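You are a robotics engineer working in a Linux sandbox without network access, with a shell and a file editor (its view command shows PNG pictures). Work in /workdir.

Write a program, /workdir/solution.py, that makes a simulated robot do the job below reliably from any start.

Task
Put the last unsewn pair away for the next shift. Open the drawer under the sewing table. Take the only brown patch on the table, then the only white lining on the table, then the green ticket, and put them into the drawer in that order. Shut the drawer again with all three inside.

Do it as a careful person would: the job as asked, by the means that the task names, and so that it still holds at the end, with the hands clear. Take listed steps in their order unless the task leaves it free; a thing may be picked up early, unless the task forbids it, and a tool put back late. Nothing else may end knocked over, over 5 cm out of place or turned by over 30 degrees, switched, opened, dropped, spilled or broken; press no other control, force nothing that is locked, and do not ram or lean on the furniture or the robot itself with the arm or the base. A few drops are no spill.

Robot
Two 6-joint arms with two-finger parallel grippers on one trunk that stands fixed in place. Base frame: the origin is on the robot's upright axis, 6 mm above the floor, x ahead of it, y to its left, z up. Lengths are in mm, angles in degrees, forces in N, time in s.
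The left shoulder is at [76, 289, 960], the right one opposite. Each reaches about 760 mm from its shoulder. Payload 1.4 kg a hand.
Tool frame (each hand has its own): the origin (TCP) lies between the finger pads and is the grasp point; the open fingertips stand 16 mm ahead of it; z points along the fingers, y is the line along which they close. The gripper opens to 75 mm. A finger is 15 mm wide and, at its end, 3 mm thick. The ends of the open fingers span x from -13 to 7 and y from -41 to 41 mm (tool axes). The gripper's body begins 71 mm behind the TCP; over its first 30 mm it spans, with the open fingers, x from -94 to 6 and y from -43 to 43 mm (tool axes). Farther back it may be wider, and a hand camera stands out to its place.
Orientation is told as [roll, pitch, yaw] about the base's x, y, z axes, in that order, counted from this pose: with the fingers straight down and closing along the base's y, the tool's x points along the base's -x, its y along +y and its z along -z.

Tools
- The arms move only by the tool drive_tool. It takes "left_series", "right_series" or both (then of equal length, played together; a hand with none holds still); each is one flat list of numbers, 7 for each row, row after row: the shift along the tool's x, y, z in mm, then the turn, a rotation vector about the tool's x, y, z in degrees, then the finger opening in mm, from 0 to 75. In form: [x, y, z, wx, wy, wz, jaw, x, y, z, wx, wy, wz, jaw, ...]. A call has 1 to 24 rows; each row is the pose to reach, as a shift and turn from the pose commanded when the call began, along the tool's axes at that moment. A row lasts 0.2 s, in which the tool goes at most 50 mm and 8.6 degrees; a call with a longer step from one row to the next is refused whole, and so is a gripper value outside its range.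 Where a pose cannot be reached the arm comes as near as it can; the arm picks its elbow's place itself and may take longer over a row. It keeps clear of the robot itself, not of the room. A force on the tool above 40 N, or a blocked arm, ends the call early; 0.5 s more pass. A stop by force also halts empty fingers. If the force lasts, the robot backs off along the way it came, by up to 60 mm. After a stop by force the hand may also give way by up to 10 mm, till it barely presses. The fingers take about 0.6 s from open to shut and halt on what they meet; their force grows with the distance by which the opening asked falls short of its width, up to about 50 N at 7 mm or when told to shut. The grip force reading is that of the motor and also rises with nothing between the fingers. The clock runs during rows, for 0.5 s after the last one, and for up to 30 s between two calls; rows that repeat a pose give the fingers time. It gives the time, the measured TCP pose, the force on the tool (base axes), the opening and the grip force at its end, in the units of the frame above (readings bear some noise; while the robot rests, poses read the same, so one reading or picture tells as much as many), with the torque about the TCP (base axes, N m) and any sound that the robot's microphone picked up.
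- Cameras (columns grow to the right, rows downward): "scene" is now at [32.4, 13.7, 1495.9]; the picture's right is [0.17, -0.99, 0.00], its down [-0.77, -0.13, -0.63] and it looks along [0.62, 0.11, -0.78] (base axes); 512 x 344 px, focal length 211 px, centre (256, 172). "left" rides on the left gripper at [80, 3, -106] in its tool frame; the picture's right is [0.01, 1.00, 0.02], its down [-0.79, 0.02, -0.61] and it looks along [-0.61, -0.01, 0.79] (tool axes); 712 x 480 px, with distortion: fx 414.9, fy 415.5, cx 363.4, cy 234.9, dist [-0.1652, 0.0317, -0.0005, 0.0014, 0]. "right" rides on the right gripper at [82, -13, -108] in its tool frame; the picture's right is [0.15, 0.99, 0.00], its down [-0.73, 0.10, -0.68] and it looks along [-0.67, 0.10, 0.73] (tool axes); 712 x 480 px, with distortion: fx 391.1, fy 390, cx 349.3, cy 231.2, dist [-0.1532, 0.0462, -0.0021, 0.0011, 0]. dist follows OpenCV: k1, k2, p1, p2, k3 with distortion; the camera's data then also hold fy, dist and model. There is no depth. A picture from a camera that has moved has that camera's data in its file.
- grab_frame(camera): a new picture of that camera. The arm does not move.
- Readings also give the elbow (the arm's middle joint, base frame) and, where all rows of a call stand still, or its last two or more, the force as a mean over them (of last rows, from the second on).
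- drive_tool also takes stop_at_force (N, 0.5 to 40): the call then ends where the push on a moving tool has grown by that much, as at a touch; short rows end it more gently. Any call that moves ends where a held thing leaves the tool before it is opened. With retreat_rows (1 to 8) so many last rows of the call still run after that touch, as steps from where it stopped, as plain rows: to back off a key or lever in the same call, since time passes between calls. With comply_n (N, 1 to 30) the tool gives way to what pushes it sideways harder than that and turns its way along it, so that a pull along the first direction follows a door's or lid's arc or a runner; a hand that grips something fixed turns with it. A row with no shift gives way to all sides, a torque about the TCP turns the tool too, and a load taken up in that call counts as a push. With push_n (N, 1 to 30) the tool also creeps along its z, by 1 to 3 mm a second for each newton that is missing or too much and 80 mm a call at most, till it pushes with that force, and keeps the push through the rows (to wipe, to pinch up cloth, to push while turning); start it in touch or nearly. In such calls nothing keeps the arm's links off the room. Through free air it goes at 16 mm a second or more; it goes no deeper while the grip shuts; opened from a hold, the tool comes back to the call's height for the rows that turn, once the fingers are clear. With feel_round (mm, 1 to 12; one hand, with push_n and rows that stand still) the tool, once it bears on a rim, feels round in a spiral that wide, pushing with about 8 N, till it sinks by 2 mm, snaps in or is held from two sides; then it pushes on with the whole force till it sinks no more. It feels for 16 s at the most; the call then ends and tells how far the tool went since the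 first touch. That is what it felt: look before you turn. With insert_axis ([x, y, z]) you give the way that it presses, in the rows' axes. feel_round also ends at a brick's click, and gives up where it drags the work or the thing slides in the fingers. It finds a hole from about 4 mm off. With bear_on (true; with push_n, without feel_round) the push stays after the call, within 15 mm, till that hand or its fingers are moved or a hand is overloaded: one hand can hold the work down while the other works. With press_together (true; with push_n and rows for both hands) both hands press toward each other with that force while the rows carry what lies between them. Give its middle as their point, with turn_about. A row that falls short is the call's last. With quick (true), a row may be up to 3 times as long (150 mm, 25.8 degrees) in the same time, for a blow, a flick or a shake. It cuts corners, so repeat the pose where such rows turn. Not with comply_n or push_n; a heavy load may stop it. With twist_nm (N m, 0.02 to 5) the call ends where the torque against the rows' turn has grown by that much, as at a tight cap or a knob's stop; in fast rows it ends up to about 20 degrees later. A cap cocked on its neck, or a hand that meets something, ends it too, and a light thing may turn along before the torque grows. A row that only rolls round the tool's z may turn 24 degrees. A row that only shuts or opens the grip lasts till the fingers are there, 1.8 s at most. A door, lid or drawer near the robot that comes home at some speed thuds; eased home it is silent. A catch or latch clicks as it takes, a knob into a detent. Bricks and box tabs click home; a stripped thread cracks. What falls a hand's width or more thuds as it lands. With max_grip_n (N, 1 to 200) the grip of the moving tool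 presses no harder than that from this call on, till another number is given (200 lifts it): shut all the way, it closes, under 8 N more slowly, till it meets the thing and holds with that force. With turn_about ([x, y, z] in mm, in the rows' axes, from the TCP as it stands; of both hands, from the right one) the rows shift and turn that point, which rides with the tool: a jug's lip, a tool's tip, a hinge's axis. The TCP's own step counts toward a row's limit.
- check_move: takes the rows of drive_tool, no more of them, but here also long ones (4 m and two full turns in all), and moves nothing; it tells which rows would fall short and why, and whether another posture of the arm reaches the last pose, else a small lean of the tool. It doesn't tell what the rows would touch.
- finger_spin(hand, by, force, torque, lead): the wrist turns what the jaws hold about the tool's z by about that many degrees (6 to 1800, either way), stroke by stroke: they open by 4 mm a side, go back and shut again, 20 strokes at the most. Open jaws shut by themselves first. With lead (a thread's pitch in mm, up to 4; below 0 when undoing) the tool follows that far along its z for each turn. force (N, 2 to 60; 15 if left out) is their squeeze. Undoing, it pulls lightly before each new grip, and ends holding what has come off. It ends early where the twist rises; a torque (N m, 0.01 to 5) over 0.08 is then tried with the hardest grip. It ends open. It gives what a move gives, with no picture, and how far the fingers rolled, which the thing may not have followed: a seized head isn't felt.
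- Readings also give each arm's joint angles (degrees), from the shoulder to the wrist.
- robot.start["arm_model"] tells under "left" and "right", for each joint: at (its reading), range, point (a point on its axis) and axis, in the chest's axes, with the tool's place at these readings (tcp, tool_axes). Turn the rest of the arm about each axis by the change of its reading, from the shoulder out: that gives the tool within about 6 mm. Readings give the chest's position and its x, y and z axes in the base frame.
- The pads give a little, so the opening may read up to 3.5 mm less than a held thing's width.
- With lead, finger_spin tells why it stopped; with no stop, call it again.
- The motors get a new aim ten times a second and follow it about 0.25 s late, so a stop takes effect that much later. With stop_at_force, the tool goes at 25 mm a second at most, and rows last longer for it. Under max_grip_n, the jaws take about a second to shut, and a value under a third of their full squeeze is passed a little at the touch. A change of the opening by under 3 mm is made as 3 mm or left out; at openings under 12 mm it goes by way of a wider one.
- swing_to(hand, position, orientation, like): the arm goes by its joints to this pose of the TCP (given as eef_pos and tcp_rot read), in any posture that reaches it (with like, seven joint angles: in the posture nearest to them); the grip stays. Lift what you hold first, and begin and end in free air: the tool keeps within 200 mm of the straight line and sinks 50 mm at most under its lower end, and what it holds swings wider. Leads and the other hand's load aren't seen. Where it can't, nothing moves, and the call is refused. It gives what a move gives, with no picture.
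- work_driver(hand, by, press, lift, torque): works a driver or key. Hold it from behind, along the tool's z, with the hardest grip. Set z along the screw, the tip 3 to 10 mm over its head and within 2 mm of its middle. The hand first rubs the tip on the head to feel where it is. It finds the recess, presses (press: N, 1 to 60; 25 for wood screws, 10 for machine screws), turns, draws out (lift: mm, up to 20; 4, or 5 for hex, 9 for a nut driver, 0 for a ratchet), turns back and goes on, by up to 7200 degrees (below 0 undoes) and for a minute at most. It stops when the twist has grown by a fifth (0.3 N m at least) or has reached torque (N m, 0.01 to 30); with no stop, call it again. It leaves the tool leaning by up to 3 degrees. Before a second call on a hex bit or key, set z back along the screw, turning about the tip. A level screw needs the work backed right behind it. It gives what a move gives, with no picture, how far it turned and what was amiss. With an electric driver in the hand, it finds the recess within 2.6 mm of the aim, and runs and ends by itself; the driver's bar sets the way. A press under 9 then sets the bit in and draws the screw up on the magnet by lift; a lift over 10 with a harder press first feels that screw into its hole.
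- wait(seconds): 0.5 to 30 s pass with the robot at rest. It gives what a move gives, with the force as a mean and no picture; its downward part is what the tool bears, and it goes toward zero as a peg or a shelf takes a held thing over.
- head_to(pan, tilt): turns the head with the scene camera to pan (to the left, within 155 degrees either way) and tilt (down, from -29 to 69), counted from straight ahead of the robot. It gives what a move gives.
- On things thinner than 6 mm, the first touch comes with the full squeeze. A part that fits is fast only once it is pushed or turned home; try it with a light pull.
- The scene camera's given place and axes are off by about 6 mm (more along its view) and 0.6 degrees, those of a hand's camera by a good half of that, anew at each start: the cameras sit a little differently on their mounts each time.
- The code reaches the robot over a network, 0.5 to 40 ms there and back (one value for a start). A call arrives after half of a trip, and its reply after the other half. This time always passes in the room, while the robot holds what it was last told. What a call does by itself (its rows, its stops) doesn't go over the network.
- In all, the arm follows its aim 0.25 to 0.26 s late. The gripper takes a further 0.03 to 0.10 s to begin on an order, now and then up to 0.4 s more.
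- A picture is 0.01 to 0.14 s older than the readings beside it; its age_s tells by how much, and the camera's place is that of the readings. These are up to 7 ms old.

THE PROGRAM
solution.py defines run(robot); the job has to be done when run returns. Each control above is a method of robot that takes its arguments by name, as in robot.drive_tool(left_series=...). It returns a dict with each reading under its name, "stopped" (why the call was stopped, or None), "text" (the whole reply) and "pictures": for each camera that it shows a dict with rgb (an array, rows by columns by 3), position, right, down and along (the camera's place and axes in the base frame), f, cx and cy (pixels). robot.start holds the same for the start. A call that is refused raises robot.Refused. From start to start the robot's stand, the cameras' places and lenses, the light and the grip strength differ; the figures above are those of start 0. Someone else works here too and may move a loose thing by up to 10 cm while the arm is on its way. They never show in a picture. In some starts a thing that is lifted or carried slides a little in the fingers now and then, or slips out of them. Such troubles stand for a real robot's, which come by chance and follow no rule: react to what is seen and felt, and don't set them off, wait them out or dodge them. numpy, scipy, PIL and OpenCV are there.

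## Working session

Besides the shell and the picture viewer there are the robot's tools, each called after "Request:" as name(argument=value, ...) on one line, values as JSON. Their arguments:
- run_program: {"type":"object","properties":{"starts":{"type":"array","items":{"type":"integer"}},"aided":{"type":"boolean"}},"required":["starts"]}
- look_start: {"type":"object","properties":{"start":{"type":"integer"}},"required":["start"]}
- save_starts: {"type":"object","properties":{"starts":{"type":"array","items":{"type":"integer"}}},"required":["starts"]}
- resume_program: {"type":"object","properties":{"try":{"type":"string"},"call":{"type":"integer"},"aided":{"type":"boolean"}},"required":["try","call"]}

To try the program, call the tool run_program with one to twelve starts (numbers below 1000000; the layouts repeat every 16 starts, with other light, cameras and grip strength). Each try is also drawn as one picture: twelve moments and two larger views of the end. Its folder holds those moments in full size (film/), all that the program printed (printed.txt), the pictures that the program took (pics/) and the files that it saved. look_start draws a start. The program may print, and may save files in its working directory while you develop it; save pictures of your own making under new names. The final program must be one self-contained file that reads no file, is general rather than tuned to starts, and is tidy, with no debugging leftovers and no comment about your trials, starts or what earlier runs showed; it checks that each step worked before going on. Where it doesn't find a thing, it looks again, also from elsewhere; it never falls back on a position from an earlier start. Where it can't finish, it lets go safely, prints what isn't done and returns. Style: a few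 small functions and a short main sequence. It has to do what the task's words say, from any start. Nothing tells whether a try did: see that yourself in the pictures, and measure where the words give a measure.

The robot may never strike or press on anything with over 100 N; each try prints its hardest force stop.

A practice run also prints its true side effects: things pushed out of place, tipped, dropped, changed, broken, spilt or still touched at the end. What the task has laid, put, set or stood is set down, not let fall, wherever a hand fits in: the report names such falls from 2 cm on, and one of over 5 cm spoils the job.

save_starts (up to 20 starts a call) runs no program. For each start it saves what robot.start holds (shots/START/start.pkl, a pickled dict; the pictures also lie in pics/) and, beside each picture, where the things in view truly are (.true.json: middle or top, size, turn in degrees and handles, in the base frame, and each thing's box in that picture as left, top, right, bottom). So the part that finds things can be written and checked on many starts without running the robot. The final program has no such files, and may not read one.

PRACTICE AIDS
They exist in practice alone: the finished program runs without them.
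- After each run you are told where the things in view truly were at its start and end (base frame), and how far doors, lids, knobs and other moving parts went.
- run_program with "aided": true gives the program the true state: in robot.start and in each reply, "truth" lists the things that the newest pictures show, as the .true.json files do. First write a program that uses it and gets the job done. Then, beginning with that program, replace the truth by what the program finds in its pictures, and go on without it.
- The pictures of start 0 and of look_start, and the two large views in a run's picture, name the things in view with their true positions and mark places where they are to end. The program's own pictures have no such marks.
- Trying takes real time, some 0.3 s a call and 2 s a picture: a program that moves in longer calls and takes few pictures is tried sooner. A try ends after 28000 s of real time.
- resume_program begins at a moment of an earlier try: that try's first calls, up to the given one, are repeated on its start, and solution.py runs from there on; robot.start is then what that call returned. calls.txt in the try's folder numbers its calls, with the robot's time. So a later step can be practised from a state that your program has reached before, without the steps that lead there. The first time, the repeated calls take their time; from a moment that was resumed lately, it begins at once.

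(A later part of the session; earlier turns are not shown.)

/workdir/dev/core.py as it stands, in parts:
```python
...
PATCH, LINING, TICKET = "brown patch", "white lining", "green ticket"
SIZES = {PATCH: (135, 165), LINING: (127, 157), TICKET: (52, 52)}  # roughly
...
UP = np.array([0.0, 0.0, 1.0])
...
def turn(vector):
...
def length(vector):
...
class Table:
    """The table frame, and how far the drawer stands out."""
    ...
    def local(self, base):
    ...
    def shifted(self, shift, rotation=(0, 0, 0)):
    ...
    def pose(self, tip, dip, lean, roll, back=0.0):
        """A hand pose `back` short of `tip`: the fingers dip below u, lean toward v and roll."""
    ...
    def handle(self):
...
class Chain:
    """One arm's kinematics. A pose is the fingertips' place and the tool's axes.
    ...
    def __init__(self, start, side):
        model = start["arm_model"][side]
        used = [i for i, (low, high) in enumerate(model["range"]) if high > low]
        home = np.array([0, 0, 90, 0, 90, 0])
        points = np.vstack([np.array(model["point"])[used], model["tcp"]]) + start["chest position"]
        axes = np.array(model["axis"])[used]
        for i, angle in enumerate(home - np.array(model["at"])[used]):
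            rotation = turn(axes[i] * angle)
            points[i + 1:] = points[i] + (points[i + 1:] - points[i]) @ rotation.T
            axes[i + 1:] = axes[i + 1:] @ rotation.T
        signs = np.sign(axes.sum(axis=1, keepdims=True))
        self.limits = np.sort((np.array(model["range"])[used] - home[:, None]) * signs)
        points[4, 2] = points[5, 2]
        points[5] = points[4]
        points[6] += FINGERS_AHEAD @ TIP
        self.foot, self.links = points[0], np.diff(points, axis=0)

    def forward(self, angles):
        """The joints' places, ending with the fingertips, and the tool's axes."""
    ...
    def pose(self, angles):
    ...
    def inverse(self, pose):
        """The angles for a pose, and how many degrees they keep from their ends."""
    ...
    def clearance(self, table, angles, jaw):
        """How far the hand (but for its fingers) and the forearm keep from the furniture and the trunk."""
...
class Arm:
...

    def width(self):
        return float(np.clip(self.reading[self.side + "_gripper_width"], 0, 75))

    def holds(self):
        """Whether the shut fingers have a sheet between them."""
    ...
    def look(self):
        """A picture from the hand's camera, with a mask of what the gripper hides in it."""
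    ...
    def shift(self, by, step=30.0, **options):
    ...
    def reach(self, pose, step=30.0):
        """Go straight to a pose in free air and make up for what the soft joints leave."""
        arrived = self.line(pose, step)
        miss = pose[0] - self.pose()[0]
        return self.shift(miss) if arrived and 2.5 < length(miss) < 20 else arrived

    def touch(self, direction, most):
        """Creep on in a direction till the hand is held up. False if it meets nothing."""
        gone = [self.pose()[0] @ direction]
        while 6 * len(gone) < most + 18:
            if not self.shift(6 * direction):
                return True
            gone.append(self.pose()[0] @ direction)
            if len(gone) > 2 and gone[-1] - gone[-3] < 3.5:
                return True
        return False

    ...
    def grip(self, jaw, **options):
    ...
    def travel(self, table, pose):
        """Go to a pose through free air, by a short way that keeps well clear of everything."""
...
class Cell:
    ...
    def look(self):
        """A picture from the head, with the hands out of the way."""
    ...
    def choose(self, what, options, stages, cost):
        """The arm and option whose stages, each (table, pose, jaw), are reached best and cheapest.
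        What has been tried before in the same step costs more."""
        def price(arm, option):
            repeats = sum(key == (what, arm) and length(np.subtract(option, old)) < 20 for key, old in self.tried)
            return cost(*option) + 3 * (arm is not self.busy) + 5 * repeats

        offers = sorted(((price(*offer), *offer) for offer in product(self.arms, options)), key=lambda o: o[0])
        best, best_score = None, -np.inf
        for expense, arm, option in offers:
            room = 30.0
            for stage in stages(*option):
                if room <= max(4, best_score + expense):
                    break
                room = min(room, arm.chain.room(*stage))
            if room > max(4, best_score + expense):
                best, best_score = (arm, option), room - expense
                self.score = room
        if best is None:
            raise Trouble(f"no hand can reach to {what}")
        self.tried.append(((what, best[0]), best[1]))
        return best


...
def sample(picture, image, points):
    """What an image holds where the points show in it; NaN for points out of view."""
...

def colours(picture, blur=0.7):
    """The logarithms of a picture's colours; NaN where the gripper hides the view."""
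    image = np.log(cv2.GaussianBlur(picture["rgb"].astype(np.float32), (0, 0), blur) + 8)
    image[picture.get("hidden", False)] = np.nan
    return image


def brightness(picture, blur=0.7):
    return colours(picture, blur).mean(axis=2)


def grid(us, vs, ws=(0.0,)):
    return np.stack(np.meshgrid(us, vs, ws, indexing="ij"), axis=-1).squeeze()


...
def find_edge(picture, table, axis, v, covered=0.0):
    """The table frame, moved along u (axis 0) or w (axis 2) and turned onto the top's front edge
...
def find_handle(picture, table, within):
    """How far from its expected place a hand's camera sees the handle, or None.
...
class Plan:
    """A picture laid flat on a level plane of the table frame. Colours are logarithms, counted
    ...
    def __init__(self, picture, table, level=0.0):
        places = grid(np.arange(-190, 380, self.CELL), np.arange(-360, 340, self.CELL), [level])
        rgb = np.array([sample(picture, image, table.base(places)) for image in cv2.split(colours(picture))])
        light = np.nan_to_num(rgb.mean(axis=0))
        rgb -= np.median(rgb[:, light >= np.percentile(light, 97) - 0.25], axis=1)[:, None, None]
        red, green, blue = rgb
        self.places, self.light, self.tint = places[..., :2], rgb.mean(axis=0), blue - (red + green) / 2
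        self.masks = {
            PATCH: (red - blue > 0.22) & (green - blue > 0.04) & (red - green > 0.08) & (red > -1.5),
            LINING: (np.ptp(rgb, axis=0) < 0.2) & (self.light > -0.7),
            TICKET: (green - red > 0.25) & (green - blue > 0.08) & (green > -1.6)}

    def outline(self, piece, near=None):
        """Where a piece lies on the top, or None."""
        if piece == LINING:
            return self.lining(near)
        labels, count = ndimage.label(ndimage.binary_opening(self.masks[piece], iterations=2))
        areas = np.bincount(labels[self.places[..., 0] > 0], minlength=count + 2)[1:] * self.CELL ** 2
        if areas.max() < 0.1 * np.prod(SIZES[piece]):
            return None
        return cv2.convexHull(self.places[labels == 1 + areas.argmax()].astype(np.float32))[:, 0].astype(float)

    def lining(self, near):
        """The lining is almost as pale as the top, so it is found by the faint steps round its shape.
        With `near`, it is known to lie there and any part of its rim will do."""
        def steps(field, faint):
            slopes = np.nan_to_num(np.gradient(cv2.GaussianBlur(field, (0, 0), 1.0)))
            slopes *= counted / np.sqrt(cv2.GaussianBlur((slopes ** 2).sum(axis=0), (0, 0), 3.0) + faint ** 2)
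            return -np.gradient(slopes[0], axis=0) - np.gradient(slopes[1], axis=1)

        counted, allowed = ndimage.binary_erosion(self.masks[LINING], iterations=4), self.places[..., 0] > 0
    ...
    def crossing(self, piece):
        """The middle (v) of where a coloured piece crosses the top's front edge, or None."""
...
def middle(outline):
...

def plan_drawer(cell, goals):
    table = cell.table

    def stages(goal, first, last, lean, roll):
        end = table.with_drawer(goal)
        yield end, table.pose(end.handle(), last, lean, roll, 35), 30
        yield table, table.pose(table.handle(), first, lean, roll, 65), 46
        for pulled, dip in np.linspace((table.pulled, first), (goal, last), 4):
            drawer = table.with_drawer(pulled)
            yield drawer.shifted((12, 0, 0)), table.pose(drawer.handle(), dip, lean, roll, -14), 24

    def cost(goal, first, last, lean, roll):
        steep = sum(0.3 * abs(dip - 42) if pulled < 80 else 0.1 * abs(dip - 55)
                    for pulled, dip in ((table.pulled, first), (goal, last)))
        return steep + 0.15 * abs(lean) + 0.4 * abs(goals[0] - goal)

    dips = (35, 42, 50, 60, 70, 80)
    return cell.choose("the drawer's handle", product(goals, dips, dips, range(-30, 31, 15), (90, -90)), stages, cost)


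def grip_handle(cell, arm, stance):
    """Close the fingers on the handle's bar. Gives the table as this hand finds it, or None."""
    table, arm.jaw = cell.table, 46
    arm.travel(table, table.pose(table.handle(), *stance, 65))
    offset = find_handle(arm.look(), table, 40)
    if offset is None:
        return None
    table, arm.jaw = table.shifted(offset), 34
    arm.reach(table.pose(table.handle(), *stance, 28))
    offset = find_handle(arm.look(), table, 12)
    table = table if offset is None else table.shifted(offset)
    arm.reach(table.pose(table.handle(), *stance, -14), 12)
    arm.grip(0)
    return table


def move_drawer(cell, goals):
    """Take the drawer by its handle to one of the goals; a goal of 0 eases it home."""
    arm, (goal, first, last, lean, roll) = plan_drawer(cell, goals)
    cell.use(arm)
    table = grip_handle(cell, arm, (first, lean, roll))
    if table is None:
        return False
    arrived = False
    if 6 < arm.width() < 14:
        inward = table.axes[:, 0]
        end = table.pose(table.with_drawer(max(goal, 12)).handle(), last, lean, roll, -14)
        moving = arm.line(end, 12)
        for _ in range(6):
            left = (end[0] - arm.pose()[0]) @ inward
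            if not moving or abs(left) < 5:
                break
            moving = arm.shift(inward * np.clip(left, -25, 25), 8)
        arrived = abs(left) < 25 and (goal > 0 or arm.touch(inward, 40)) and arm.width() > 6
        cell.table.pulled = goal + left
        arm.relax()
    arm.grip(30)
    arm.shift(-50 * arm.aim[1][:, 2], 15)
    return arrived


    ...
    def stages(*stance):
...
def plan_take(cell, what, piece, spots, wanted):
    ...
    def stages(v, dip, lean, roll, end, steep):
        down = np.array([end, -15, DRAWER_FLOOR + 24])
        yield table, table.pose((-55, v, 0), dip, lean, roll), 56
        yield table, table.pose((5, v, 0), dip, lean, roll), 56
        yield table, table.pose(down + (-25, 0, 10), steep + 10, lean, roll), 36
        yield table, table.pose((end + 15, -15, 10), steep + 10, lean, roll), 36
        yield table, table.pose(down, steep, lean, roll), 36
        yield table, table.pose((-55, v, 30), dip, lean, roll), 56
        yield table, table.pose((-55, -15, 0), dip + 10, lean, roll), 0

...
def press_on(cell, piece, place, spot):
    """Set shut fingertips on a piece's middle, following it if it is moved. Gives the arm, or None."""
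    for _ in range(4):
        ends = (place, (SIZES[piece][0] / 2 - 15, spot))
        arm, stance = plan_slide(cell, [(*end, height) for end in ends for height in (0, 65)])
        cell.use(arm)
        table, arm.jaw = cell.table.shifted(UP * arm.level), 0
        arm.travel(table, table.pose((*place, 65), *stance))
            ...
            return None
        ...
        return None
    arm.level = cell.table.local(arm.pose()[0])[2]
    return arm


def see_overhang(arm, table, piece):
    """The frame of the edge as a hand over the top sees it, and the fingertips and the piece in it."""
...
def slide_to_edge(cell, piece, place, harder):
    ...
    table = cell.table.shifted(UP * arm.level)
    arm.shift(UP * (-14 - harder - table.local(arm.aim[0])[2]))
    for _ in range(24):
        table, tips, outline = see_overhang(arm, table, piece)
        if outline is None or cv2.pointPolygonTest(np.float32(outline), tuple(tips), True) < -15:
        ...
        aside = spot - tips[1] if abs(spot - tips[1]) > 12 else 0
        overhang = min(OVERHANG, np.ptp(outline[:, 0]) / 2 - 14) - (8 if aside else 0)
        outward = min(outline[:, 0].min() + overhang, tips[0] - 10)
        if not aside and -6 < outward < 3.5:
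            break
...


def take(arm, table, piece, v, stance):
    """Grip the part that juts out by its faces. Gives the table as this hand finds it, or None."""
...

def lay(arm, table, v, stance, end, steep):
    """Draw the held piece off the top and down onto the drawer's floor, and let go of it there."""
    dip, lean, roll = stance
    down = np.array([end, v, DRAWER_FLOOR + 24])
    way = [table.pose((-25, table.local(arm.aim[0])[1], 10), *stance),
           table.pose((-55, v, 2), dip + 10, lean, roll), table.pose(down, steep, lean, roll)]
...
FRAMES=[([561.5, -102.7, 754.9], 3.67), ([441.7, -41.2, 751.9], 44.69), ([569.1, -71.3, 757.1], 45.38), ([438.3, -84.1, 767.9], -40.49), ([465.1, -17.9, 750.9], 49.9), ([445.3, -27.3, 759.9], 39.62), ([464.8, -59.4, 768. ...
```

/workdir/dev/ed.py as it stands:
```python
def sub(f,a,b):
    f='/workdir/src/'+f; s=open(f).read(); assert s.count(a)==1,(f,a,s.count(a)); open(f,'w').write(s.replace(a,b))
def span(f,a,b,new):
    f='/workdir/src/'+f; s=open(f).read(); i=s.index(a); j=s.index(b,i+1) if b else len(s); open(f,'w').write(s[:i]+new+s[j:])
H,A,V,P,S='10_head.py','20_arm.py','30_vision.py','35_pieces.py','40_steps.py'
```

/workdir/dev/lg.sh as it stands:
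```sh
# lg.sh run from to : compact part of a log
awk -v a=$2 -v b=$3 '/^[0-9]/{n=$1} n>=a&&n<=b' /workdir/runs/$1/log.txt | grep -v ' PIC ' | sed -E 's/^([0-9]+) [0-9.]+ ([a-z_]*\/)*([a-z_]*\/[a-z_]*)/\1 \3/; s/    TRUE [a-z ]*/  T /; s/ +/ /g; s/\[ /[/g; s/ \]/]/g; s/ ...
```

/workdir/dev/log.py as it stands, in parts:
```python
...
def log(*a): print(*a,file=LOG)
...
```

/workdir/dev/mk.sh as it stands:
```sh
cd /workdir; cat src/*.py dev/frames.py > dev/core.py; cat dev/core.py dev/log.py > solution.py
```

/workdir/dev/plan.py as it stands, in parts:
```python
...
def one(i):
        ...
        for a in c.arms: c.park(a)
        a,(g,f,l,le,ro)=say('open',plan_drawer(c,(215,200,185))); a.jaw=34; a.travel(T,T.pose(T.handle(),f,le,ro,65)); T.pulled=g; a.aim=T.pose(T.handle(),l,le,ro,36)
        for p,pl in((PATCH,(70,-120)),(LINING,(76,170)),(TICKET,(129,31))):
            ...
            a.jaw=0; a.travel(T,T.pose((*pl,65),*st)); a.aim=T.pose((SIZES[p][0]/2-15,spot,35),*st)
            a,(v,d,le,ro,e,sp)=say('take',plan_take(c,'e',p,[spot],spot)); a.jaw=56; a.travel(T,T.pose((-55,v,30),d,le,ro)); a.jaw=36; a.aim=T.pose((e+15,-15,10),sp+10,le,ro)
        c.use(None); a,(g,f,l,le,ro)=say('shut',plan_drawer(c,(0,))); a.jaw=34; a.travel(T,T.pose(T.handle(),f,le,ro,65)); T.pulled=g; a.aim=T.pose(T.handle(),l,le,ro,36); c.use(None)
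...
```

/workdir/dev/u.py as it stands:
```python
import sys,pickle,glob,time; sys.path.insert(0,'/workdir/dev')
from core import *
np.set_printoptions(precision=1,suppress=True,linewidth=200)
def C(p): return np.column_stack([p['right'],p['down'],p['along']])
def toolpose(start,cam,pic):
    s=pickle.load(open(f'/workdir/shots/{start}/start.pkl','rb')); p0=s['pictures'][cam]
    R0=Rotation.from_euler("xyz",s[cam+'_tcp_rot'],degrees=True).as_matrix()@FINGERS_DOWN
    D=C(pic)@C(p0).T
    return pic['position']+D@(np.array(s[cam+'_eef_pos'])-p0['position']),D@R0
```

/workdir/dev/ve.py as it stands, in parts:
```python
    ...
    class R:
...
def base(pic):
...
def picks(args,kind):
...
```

```bash
cd /workdir/dev && python3 - <<'E'
from ed import *
span(V,'def colours(','def grid(','''def colours(picture, blur=0.7):
    return np.log(cv2.GaussianBlur(picture["rgb"].astype(np.float32), (0, 0), blur) + 8)


def brightness(picture, blur=0.7):
    """The logarithm of a picture's brightness; NaN where the gripper hides the view."""
    return np.where(picture.get("hidden", False), np.nan, colours(picture, blur).mean(axis=2))


''')
span(P,'        light = np.nan_to_num(rgb.mean','        self.masks','''        light = sample(picture, brightness(picture), table.base(places))
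        top = np.median(rgb[:, light >= np.percentile(np.nan_to_num(light), 97) - 0.25], axis=1)
        red, green, blue = rgb = rgb - top[:, None, None]
        self.places, self.light = places[..., :2], light - top.mean()
        self.tint = 1.5 * (blue - self.light)
''')
span(P,'        labels, count = ndimage.label(','    def lining(','''        mask = ndimage.binary_opening(self.masks[piece])
        labels, count = ndimage.label(ndimage.binary_dilation(mask, iterations=4))
        labels *= mask
        areas = np.bincount(labels[self.places[..., 0] > 0], minlength=count + 2)[1:] * self.CELL ** 2
        if areas.max() < 0.15 * np.prod(SIZES[piece]):
            return None
        return cv2.convexHull(self.places[labels == 1 + areas.argmax()].astype(np.float32))[:, 0].astype(float)

''')
E
sh mk.sh; cat > ov.py <<'E'
# overhang estimates against the truth
from ve import *
name={PATCH:'brown patch',LINING:'white lining',TICKET:'green bundle ticket'}
cur=None
for d,n,(r,pic,arm),(t,ax,v,*rest) in picks(sys.argv[1:],'edge'):
    if ax!=0: continue
    T=Table(*r['T']); tr=r['alltruth'][name[r['piece']]]; c=T.local(tr['own_corners']); true=-c[:,0].min()
    if true<5: continue
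    t=Table(**t); p,R=arm.pose(); drop=np.abs(R[2,:2])@(7.5,3)
    t=Table(t.origin,t.axes); t=t.shifted(UP*(t.local(p)[2]-drop)); e=find_edge(pic,t,0,v,*rest) or t
    tips=e.local(p)[:2]; pressed=any(l.startswith(f'{n-1} ') and 'aim' in l and int(l.split('aim [')[1].split(']')[0].split()[2])<-6 for l in open(f'/workdir/runs/{d}/log.txt'))
    if not pressed: continue
    o=Plan(pic,e).outline(r['piece'],tips)
    if cur!=(d,r['piece']): cur=(d,r['piece']); print('\n',d,r['piece'][6:],'cam',np.round(e.local(pic['position'])[::2]),end=' ')
    print(f"{n}: {true:.0f}>{-o[:,0].min() if o is not None else np.nan:.0f} c{T.local(tr['centre'])[0]:.0f}>{middle(o)[0] if o is not None else np.nan:.0f} t{tips[0]:.0f}",end=' | ')
E
python3 ov.py 010_start{0,1,2,4,5,6} 009_start{3,8} | cut -c1-200
```

```text
 010_start0 patch cam [-64.  83.] 45: 13>16 c61>54 t52 | 47: 16>18 c57>52 t50 | 
 010_start0 lining cam [-61.  97.] 99: 19>22 c48>50 t51 | 101: 19>20 c55>56 t57 | 
 010_start0 ticket cam [-111.   53.] 186: 16>10 c21>20 t16 | 188: 40>nan c-18>nan t-16 | 
 010_start1 patch cam [-70.  80.] 43: 16>16 c57>57 t53 | 
 010_start1 lining cam [-53. 102.] 97: 13>13 c47>52 t49 | 99: 17>13 c47>52 t50 | 101: 14>24 c61>58 t55 | 103: 13>15 c70>66 t63 | 105: 13>15 c70>66 t63 | 107: 15>15 c67>66 t61 | 
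 010_start1 ticket cam [-102.   80.] 166: 9>8 c27>25 t20 | 168: 19>16 c17>16 t11 | 170: 12>10 c23>22 t17 | 172: 12>10 c23>22 t16 | 174: 16>14 c18>18 t12 | 
 010_start2 patch cam [-44.  96.] 43: 6>8 c62>66 t61 | 45: 14>14 c55>61 t55 | 47: 9>10 c59>65 t60 | 49: 26>20 c42>56 t53 | 
 010_start2 lining cam [-49.  82.] 103: 11>18 c46>50 t49 | 105: 7>17 c51>52 t52 | 107: 10>20 c46>48 t48 | 
 010_start2 ticket cam [-87. 106.] 170: 9>8 c24>24 t24 | 172: 14>12 c19>19 t19 | 
 010_start4 patch cam [-65.  94.] 43: 23>26 c54>58 t53 | 45: 18>20 c63>66 t60 | 
 010_start4 lining cam [-60. 100.] 104: 9>21 c47>44 t37 | 
 010_start4 ticket cam [-84.  79.] 167: 19>18 c19>16 t13 | 
 010_start5 patch cam [-42.  84.] 43: 10>8 c60>59 t67 | 45: 21>18 c52>52 t60 | 47: 25>24 c48>47 t56 | 
 010_start5 lining cam [-68.  78.] 100: 10>16 c53>52 t54 | 102: 15>20 c49>48 t51 | 104: 12>18 c52>50 t53 | 106: 6>12 c53>54 t55 | 110: 5>16 c51>48 t50 | 112: 10>19 c46>46 t48 | 158: 19>2 c47>56 t70 | 
 010_start5 ticket cam [-61.  77.] 329: 7>8 c20>18 t26 | 331: 10>10 c18>17 t24 | 358: 9>8 c18>17 t17 | 
 010_start6 patch cam [-29.  98.] 39: 11>12 c59>59 t75 | 41: 11>12 c54>56 t72 | 43: 14>20 c50>48 t65 | 
 010_start6 lining cam [-22.  82.] 100: 9>18 c46>48 t62 | 
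 010_start6 ticket cam [-73.  84.] 163: 12>12 c25>27 t28 | 165: 16>16 c21>22 t25 | 167: 20>20 c17>18 t20 | 
 009_start3 patch cam [-55. 102.] 43: 18>24 c51>46 t49 | 45: 16>20 c56>52 t54 | 
 009_start3 ticket cam [-86. 107.] 106: 12>10 c24>16 t19 | 
 009_start8 patch cam [-37.  98.] 42: 6>10 c61>68 t76 | 44: 16>22 c50>54 t63 | 
 009_start8 ticket cam [-109.   77.] 104: 20>18 c17>19 t26 | 106: 23>22 c14>15 t23 | 
```

```bash
cd /workdir/dev && python3 vh.py 8 010_start0 010_start5; sh lg.sh 010_start0 195 204 | grep -v ' T '; sh lg.sh 010_start0 217 226| grep -v ' T '
```

```text
195 grip_handle/travel r [-172 -103 130] aim [-2 -3 -3] [67 -3 -54] F [-3 -2 0] w 46 0
196 grip_handle/travel r [-248 9 -12] aim [-1 -4 -4] [70 1 -90] F [1 2 2] w 46 0
 > find_handle 0.86 [6 7 -41 -0 4 -0]
198 grip_handle/reach r [-232 13 -87] aim [1 -1 -4] [70 0 -90] F [-1 -1 4] w 34 0
199 reach/shift r [-231 12 -92] aim [1 0 -3] [70 0 -90] F [-2 -1 3] w 34 0
 > find_handle 0.49 [1 4 4 3 0 1]
201 grip_handle/reach r [-211 12 -109] aim [-3 5 -17] [68 -2 -90] F [-7 -5 15] w 34 0
202 reach/shift r [-203 13 -110] aim [-14 9 -32] [65 -4 -88] F [-10 -6 27] w 34 2
203 grip_handle/grip r [-193 13 -108] aim [-25 8 -35] [63 -4 -86] F [-7 -6 22] w 17 50
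204 move_drawer/grip r [-195 13 -111] aim [-23 9 -31] [63 -4 -88] F [-9 -5 21] w 30 2
217 grip_handle/grip l [-211 -0 -86] aim [-1 1 -5] [69 -15 88] F [-2 3 2] w 9 50
218 shut_drawer/move_drawer l [-42 1 -87] aim [14 0 4] [44 -14 87] F [-9 8 5] w 9 50
219 move_drawer/shift l [-27 1 -87] aim [13 0 4] [43 -14 87] F [-9 9 4] w 9 51
220 touch/shift l [-20 1 -87] aim [11 0 4] [43 -14 87] F [-11 10 5] w 9 50
221 touch/shift l [-13 1 -86] aim [11 0 3] [43 -14 87] F [-9 7 5] w 9 50
222 touch/shift l [-10 1 -87] aim [14 -1 4] [43 -14 87] F [-15 12 9] w 9 50 !! heard: thud
223 touch/shift l [-10 1 -87] aim [20 -1 4] [44 -13 88] F [-18 13 10] w 9 50
224 move_drawer/relax l [-11 0 -86] aim [1 1 -1] [44 -13 87] F [0 -3 0] w 9 50
225 move_drawer/grip l [-11 0 -86] aim [1 1 -1] [44 -13 88] F [-1 0 0] w 29 0
226 move_drawer/shift l [-46 15 -62] aim [1 -3 9] [45 -12 89] F [3 -5 -4] w 29 0
```

View /workdir/dev/o.png

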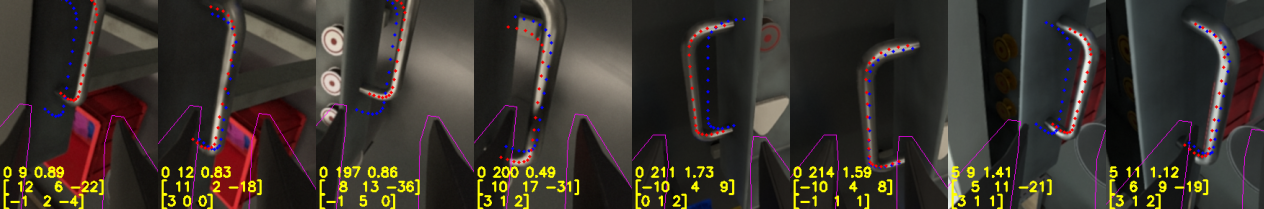

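```bash
cd /workdir/dev && python3 - <<'E'
from ed import *
sub(A,'''signs)
        points[4, 2]''','''signs)
        self.limits[4] = np.clip(self.limits[4], -78, 78)  # farther out the wrist is nearly singular
        points[4, 2]''')
sub(A,"2.5 < length(miss) < 20","2.5 < length(miss) < 16")
sub(A,"def touch(self, direction, most):","def touch(self, direction, most, step=30.0):")
sub(A,"if not self.shift(6 * direction):","if not self.shift(6 * direction, step):")
sub(A,'''    def width(self):''','''    def lowest(self, table):
        """The height (w) of the lowest corner of the shut fingertips."""
        place, axes = self.pose()
        return table.local(place)[2] - np.abs(axes[2, :2]) @ (7.5, 3)

    def width(self):''')
sub(S,'''    arm.travel(table, table.pose(table.handle(), *stance, 65))
''','''    arm.travel(table, handle_view(table, *stance))
''')
sub(S,"yield table, table.pose(table.handle(), first, lean, roll, 65), 46","yield table, handle_view(table, first, lean, roll), 46")
sub(S,"def plan_drawer(",'''def handle_view(table, dip, lean, roll):
    """A pose before the handle from which the hand's camera sees all of it."""
    place, axes = table.pose(table.handle(), dip, lean, roll, 65)
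    return place + 18 * axes[:, 0], axes


def plan_drawer(''')
sub(S,"find_handle(arm.look(), table, 12)","find_handle(arm.look(), table, 24)")
sub(S,"arm.touch(inward, 40)","arm.touch(inward, 50, 1.5)")
sub(S,"max(goal, 12)","max(goal, 18)")
sub(S,"    arm.level = cell.table.local(arm.pose()[0])[2]\n","    arm.level = arm.lowest(cell.table)\n")
sub(S,"    arm.shift(UP * (-14 - harder - table.local(arm.aim[0])[2]))","    arm.shift(UP * (arm.pose()[0] - arm.aim[0] - 14 - harder))")
sub(S,'''    for _ in range(24):
        table, tips, outline = see_overhang(arm, table, piece)''','''    for _ in range(24):
        table, tips, outline = see_overhang(arm, table.shifted(UP * arm.lowest(table)), piece)''')
sub(S,"/ 2 - 14) - (8 if aside","/ 2 - 13) - (8 if aside")
sub(S,"-6 < outward < 3.5","-5 < outward < 2.5")
sub(S,"table.pose((-55, v, 30), dip, lean, roll), 56","table.pose((-55, v, 50), dip, lean, roll), 56")
span(S,"def take(","def lay(",'''def sight_edge(picture, table, piece, v):
    """The line of sight onto the top's front edge, as an equation for its u and w; or None."""
    seen = find_edge(picture, table, 2, v, 125 if piece == LINING else 0)
    if seen is None:
        return None
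    camera, edge = table.local([picture["position"], seen.base((0, v, 0))])
    return (edge[2] - camera[2]) / camera[0], 1, edge[2]


def take(arm, table, piece, v, stance):
    """Grip the part that juts out by its faces. Gives the table as this hand finds it, or None."""
    def solve(*equations):
        rows = np.array(equations)
        u, w = np.linalg.lstsq(rows[:, :2], rows[:, 2], rcond=None)[0]
        frame = table.shifted((u, 0, w))
        return frame, v if piece == LINING else Plan(picture, frame).crossing(piece)

    arm.jaw, sights = 56, []
    arm.travel(table, table.pose((-55, v, 50), *stance))
    for u in (-58, -26):
        picture = arm.look()
        sights.append(sight_edge(picture, table, piece, v))
        edge, v = solve(*sights, (0.1, 0, 0)) if sights[-1] else (None, None)
        if v is None:
            return None
        arm.reach(edge.pose((u, v, 3), *stance), 15)
    if not arm.touch(table.axes[:, 0], 60):  # the lower fingertip meets the top's front face
        return None
    face = table.local(arm.pose()[0])[0] - arm.jaw / 2 * np.sin(np.radians(stance[0]))
    edge, v = solve(sights[-1], (1, 0, face))
    if v is None:
        return None
    arm.reach(edge.pose((-2, v, 9), *stance), 8)
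    arm.grip(0)
    return edge if arm.holds() else None


def back_off(arm, table):
    """Leave the top's edge with an empty hand."""
    arm.grip(56)
    arm.shift(table.axes[:, 0] * np.clip(-55 - table.local(arm.aim[0])[0], -80, 0), 12)
    arm.shift(UP * (50 - table.local(arm.aim[0])[2]), 15)


''')
sub(S,'''stance, end, steep)
    raise''','''stance, end, steep)
        else:
            back_off(arm, cell.table)
    raise''')
sub(S,"table.local(arm.aim[0])[1], 10), *stance)","table.local(arm.aim[0])[1], 14), *stance)")
E
sed -i 's/T.pose((-55,v,30)/T.pose((-55,v,50)/; s/T.pose(T.handle(),f,le,ro,65)/handle_view(T,f,le,ro)/g' plan.py; sh mk.sh; OMP_NUM_THREADS=1 python3 plan.py | sed -E 's/ [0-9]+:[0-9]{3}\/[0-9]+//g; s/ [0-9]+:[4-9][0-9]\/[0-9]+//g; s/<(30|29|28)>//g; s/(open|take|patch|lining|ticket|shut) //g' | paste - -
```

```text
0 12s r[215,42,70,0,-90] r[65,0,50] r[-85,24,0,-90,-115,70] l[65,-15,-50] r[95,18,0,90,-115,70] r[45,15,50] r[35,18,0,-90,-70,50] r[0,70,42,0,-90] 	     25:34/193
1 13s r[215,42,35,30,90] r[65,0,35] r[-85,24,0,90,-115,70] r[75,0,35] r[5,30,0,90,-115,70] l[75,-15,35] r[5,30,0,90,-70,50] r[0,70,42,30,90]<17> 	     32:33/354 15:39/155 24:39/199 19:22/326
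2 12s r[215,42,50,0,90] r[45,-15,-50] r[-70,18,0,90,-115,70] l[75,-15,-35] r[65,18,0,90,-115,70] l[75,-30,-35] r[35,18,0,90,-70,50] r[0,50,42,0,90] 	    
3 13s l[215,42,80,-30,90] r[75,0,35] r[-10,24,0,-90,-115,70] l[55,15,50] l[80,24,0,-90,-115,70] r[75,0,35] l[35,24,0,-90,-70,50] l[0,80,42,-30,90] 	     27:34/387 23:34/120
4 13s r[215,42,35,15,90] r[65,-15,-35] r[-70,18,0,90,-115,70] l[75,0,35] r[65,30,0,90,-115,70] l[75,-15,35] r[20,24,0,90,-70,50] r[0,70,42,15,90]<23> 	     27:32/202 19:23/348
5 14s r[200,42,80,15,-90] r[65,0,35] r[-85,24,0,90,-100,70] r[65,0,35] l[20,24,-15,90,-100,70] l[75,-15,35] l[20,24,-15,90,-70,60] r[0,80,42,15,-90]<22> 	     31:31/304 28:34/222 17:34/213 26:37/276
6 12s r[215,42,60,30,90]<26> r[65,0,-35] r[-70,18,0,90,-115,70] r[75,0,35] r[5,24,0,90,-115,70] l[75,-15,35] r[5,24,0,90,-70,50] r[0,80,42,15,90]<20> 	     20:39/331 18:32/322
7 11s r[215,42,50,0,90] r[45,-15,-50] r[-70,18,0,90,-115,70] r[65,0,-35] r[95,18,0,90,-115,70] l[55,-30,-35] r[35,12,0,90,-70,50] r[0,50,42,0,90] 	    
8 19s l[185,42,80,0,90]<19> r[75,0,35] r[-55,30,-15,-90,-85,70]<27> l[75,0,-35] r[95,30,-15,-90,-85,70] r[65,15,50] r[35,24,-15,-90,-70,60]<26> r[0,80,42,0,-90]<19> 	     29:23/267 28:22/288 25:19/81
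9 13s r[215,42,35,30,90] r[65,0,35] r[-85,24,0,90,-115,70] r[75,0,35] r[-10,30,0,90,-115,70] r[65,0,35] r[-10,30,0,90,-70,50] r[0,70,42,30,90]<15> 	     31:30/359 18:15/328
10 12s r[215,42,80,15,-90] r[65,0,35] r[-85,18,0,-90,-115,70] l[65,0,-35] l[80,12,0,90,-115,70] r[45,15,50] r[35,12,0,-90,-70,50] r[0,80,42,15,-90] 	     24:33/87 28:32/242
11 13s r[215,42,35,30,90] r[75,0,-35] r[-85,24,0,90,-115,70] r[75,0,35] r[-55,24,0,90,-115,70] r[65,0,35] r[-55,24,0,90,-70,50] r[0,80,42,30,90]<9> 	     37:26/359 18:27/299
12 14s l[215,42,70,0,90] l[75,0,35] l[-85,24,-15,90,-115,70] l[75,15,15] l[65,30,0,90,-115,70] l[75,0,35] l[50,30,0,90,-70,50] l[0,70,42,0,90] 	     14:39/184
13 13s l[215,42,70,-15,-90] r[75,0,35] l[-55,24,0,-90,-115,70] l[55,15,50] l[95,18,-15,90,-115,70] r[75,15,35] l[35,24,0,-90,-70,50] l[0,80,42,0,90]<26> 	     21:37/401 27:31/31 27:34/238 27:36/36
14 15s r[185,50,80,0,-90]<24> r[75,0,35] r[-85,12,-30,-90,-100,70]<9> r[65,15,35] r[95,30,-15,-90,-85,70] r[65,0,35] r[35,30,-15,-90,-70,70] r[0,80,42,0,-90]<24> 	     25:31/144 28:16/80 23:27/133
15 11s r[215,42,80,-15,-90]<20> r[75,0,35] r[-70,30,-15,-90,-115,70] r[65,15,35] r[95,30,0,-90,-115,70] r[65,0,50] r[50,18,-15,-90,-70,50] r[0,80,42,-15,-90]<14> 	     25:22/130 25:29/226 24:14/120
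```

```bash
cd /workdir/dev && cat > t.py <<'E'
from plan import *
import core
def why(i,side,pulled,f,jaw):
    c=Chain(R(i).start,side); T=Table(FRAMES[i][0],turn([0,0,FRAMES[i][1]]),pulled); q,sp=c.inverse(f(T)); g=c.clearance(T,q,jaw)
    P=core.PLATE; core.PLATE=((0,0,-9),(1,1,-8)); h=c.clearance(T,q,jaw); core.PLATE=P
    print(i,np.round(q),'spare %.0f all %.0f table %.0f'%(sp,g,h),np.round(c.forward(q)[0][[3,4,6]]).tolist())
for st in [(80,30,90),(70,30,90),(90,30,90),(90,15,90),(60,30,90),(60,45,90),(80,15,-90),(90,0,-90)]:
    print(st,end=' '); why(11,'right',215,lambda T:handle_view(T,*st),46)
why(15,'right',215,lambda T:handle_view(T,80,-15,-90),46)
why(15,'right',215,lambda T:handle_view(T,90,-15,-90),46)
for st in [(30,-15,-90),(30,-30,-90),(24,-30,-90)]:
  for w in (0,50): why(14,'right',205,lambda T:T.pose((-55,-70,w),*st),56)
E
python3 t.py
```

```text
(80, 30, 90) 11 [-13.  39.  36.  36.  23.  25.] spare 49 all 27 table 74 [[359.0, -370.0, 942.0], [332.0, -363.0, 873.0], [261.0, -256.0, 738.0]]
(70, 30, 90) 11 [-19.  40.  40.  31.  29.  15.] spare 45 all 0 table 81 [[333.0, -396.0, 933.0], [308.0, -387.0, 864.0], [253.0, -264.0, 735.0]]
(90, 30, 90) 11 [-7. 42. 30. 43. 18. 34.] spare 45 all 55 table 67 [[388.0, -343.0, 943.0], [358.0, -339.0, 876.0], [269.0, -248.0, 739.0]]
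(90, 15, 90) 11 [ 0. 27. 45. 28. 11. 45.] spare 40 all 15 table 83 [[331.0, -298.0, 979.0], [318.0, -298.0, 906.0], [257.0, -236.0, 741.0]]
(60, 30, 90) 11 [-26.  42.  43.  28.  35.   4.] spare 42 all -25 table 89 [[311.0, -422.0, 917.0], [285.0, -410.0, 849.0], [246.0, -271.0, 730.0]]
(60, 45, 90) 11 [-25.  59.  20.  52.  35.  -6.] spare 36 all 18 table 56 [[378.0, -449.0, 866.0], [334.0, -428.0, 811.0], [260.0, -280.0, 724.0]]
(80, 15, -90) 11 [   1.   15.   62.   16.   18. -135.] spare -17 all 18 table 91 [[260.0, -295.0, 988.0], [256.0, -296.0, 914.0], [274.0, -268.0, 731.0]]
(90, 0, -90) 11 [  24.   13.   63.   14.    0. -110.] spare 8 all 8 table 89 [[242.0, -219.0, 995.0], [242.0, -220.0, 921.0], [270.0, -249.0, 738.0]]
15 [ 56.  32.  36.  30. -16. -29.] spare 49 all 14 table 89 [[232.0, -47.0, 980.0], [227.0, -55.0, 906.0], [252.0, -143.0, 744.0]]
15 [ 50.  35.  28.  38.  -9. -37.] spare 50 all 45 table 83 [[277.0, -45.0, 982.0], [267.0, -57.0, 910.0], [263.0, -143.0, 745.0]]
14 [ 38.  45.  54. -56. -45. -65.] spare 31 all 15 table 49 [[240.0, -162.0, 897.0], [283.0, -128.0, 847.0], [428.0, -211.0, 764.0]]
14 [ 38.  30.  57. -44. -45. -65.] spare 28 all 30 table 90 [[240.0, -162.0, 947.0], [283.0, -128.0, 897.0], [428.0, -211.0, 814.0]]
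14 [ 41.  48.  40. -29. -60. -51.] spare 18 all 52 table 53 [[277.0, -113.0, 896.0], [306.0, -88.0, 833.0], [428.0, -211.0, 764.0]]
14 [ 41.  36.  42. -19. -60. -51.] spare 18 all 62 table 90 [[277.0, -113.0, 946.0], [306.0, -88.0, 883.0], [428.0, -211.0, 814.0]]
14 [ 42.  51.  42. -42. -63. -55.] spare 15 all 40 table 50 [[265.0, -119.0, 877.0], [299.0, -88.0, 820.0], [428.0, -211.0, 764.0]]
14 [ 42.  39.  45. -33. -63. -55.] spare 15 all 44 table 85 [[265.0, -119.0, 927.0], [299.0, -88.0, 870.0], [428.0, -211.0, 814.0]]
```

```bash
cd /workdir/dev && python3 - <<'E'
from ed import *
sub(S,"table.pose(table.handle(), dip, lean, roll, 65)","table.pose(table.handle(), dip + table.pulled / 20, lean, roll, 65)")
span(A,"        best, best_score = None, -np.inf","        if best is None:",'''        best, best_score = None, -np.inf
        for expense, arm, option in offers:
            room, needed = 30.0, max(4, np.exp((best_score + expense) / 25))
            for stage in stages(*option):
                if room <= needed:
                    break
                room = min(room, arm.chain.room(*stage))
            if room > needed:
                best, best_score = (arm, option), 25 * np.log(room) - expense
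                self.score = room
''')
E
sh mk.sh; OMP_NUM_THREADS=1 python3 plan.py | sed -E 's/ [0-9]+:[0-9]{3}\/[0-9]+//g; s/ [0-9]+:[3-9][0-9]\/[0-9]+//g; s/[a-z]+ [lr]\[[-0-9,]*\]<(30|29|28)> //g' | paste - -
```

```text
0 13s 	    
1 15s shut r[0,60,35,30,90]<24> 	     19:24/324
2 13s 	    
3 15s 	    
4 14s 	    
5 15s 	    
6 13s open r[215,42,60,30,90]<26> 	    
7 13s 	    
8 20s open l[185,42,80,0,90]<19> take r[-55,30,-15,-90,-85,70]<27> take r[35,24,-15,-90,-70,60]<26> shut l[0,80,42,0,90]<19> 	     29:25/266 28:22/288
9 14s shut r[0,80,42,15,90]<20> 	     19:26/287
10 12s 	    
11 14s shut r[0,70,42,30,90]<17> 	     37:26/359 18:29/296
12 14s 	    
13 12s 	    
14 16s open r[185,50,80,0,-90]<24> take r[20,30,-15,-90,-85,70]<27> shut r[0,80,42,0,-90]<24> 	    
15 10s open r[215,42,80,-15,-90]<20> shut r[0,80,42,-15,-90]<20> 	     25:22/130 25:29/226
```

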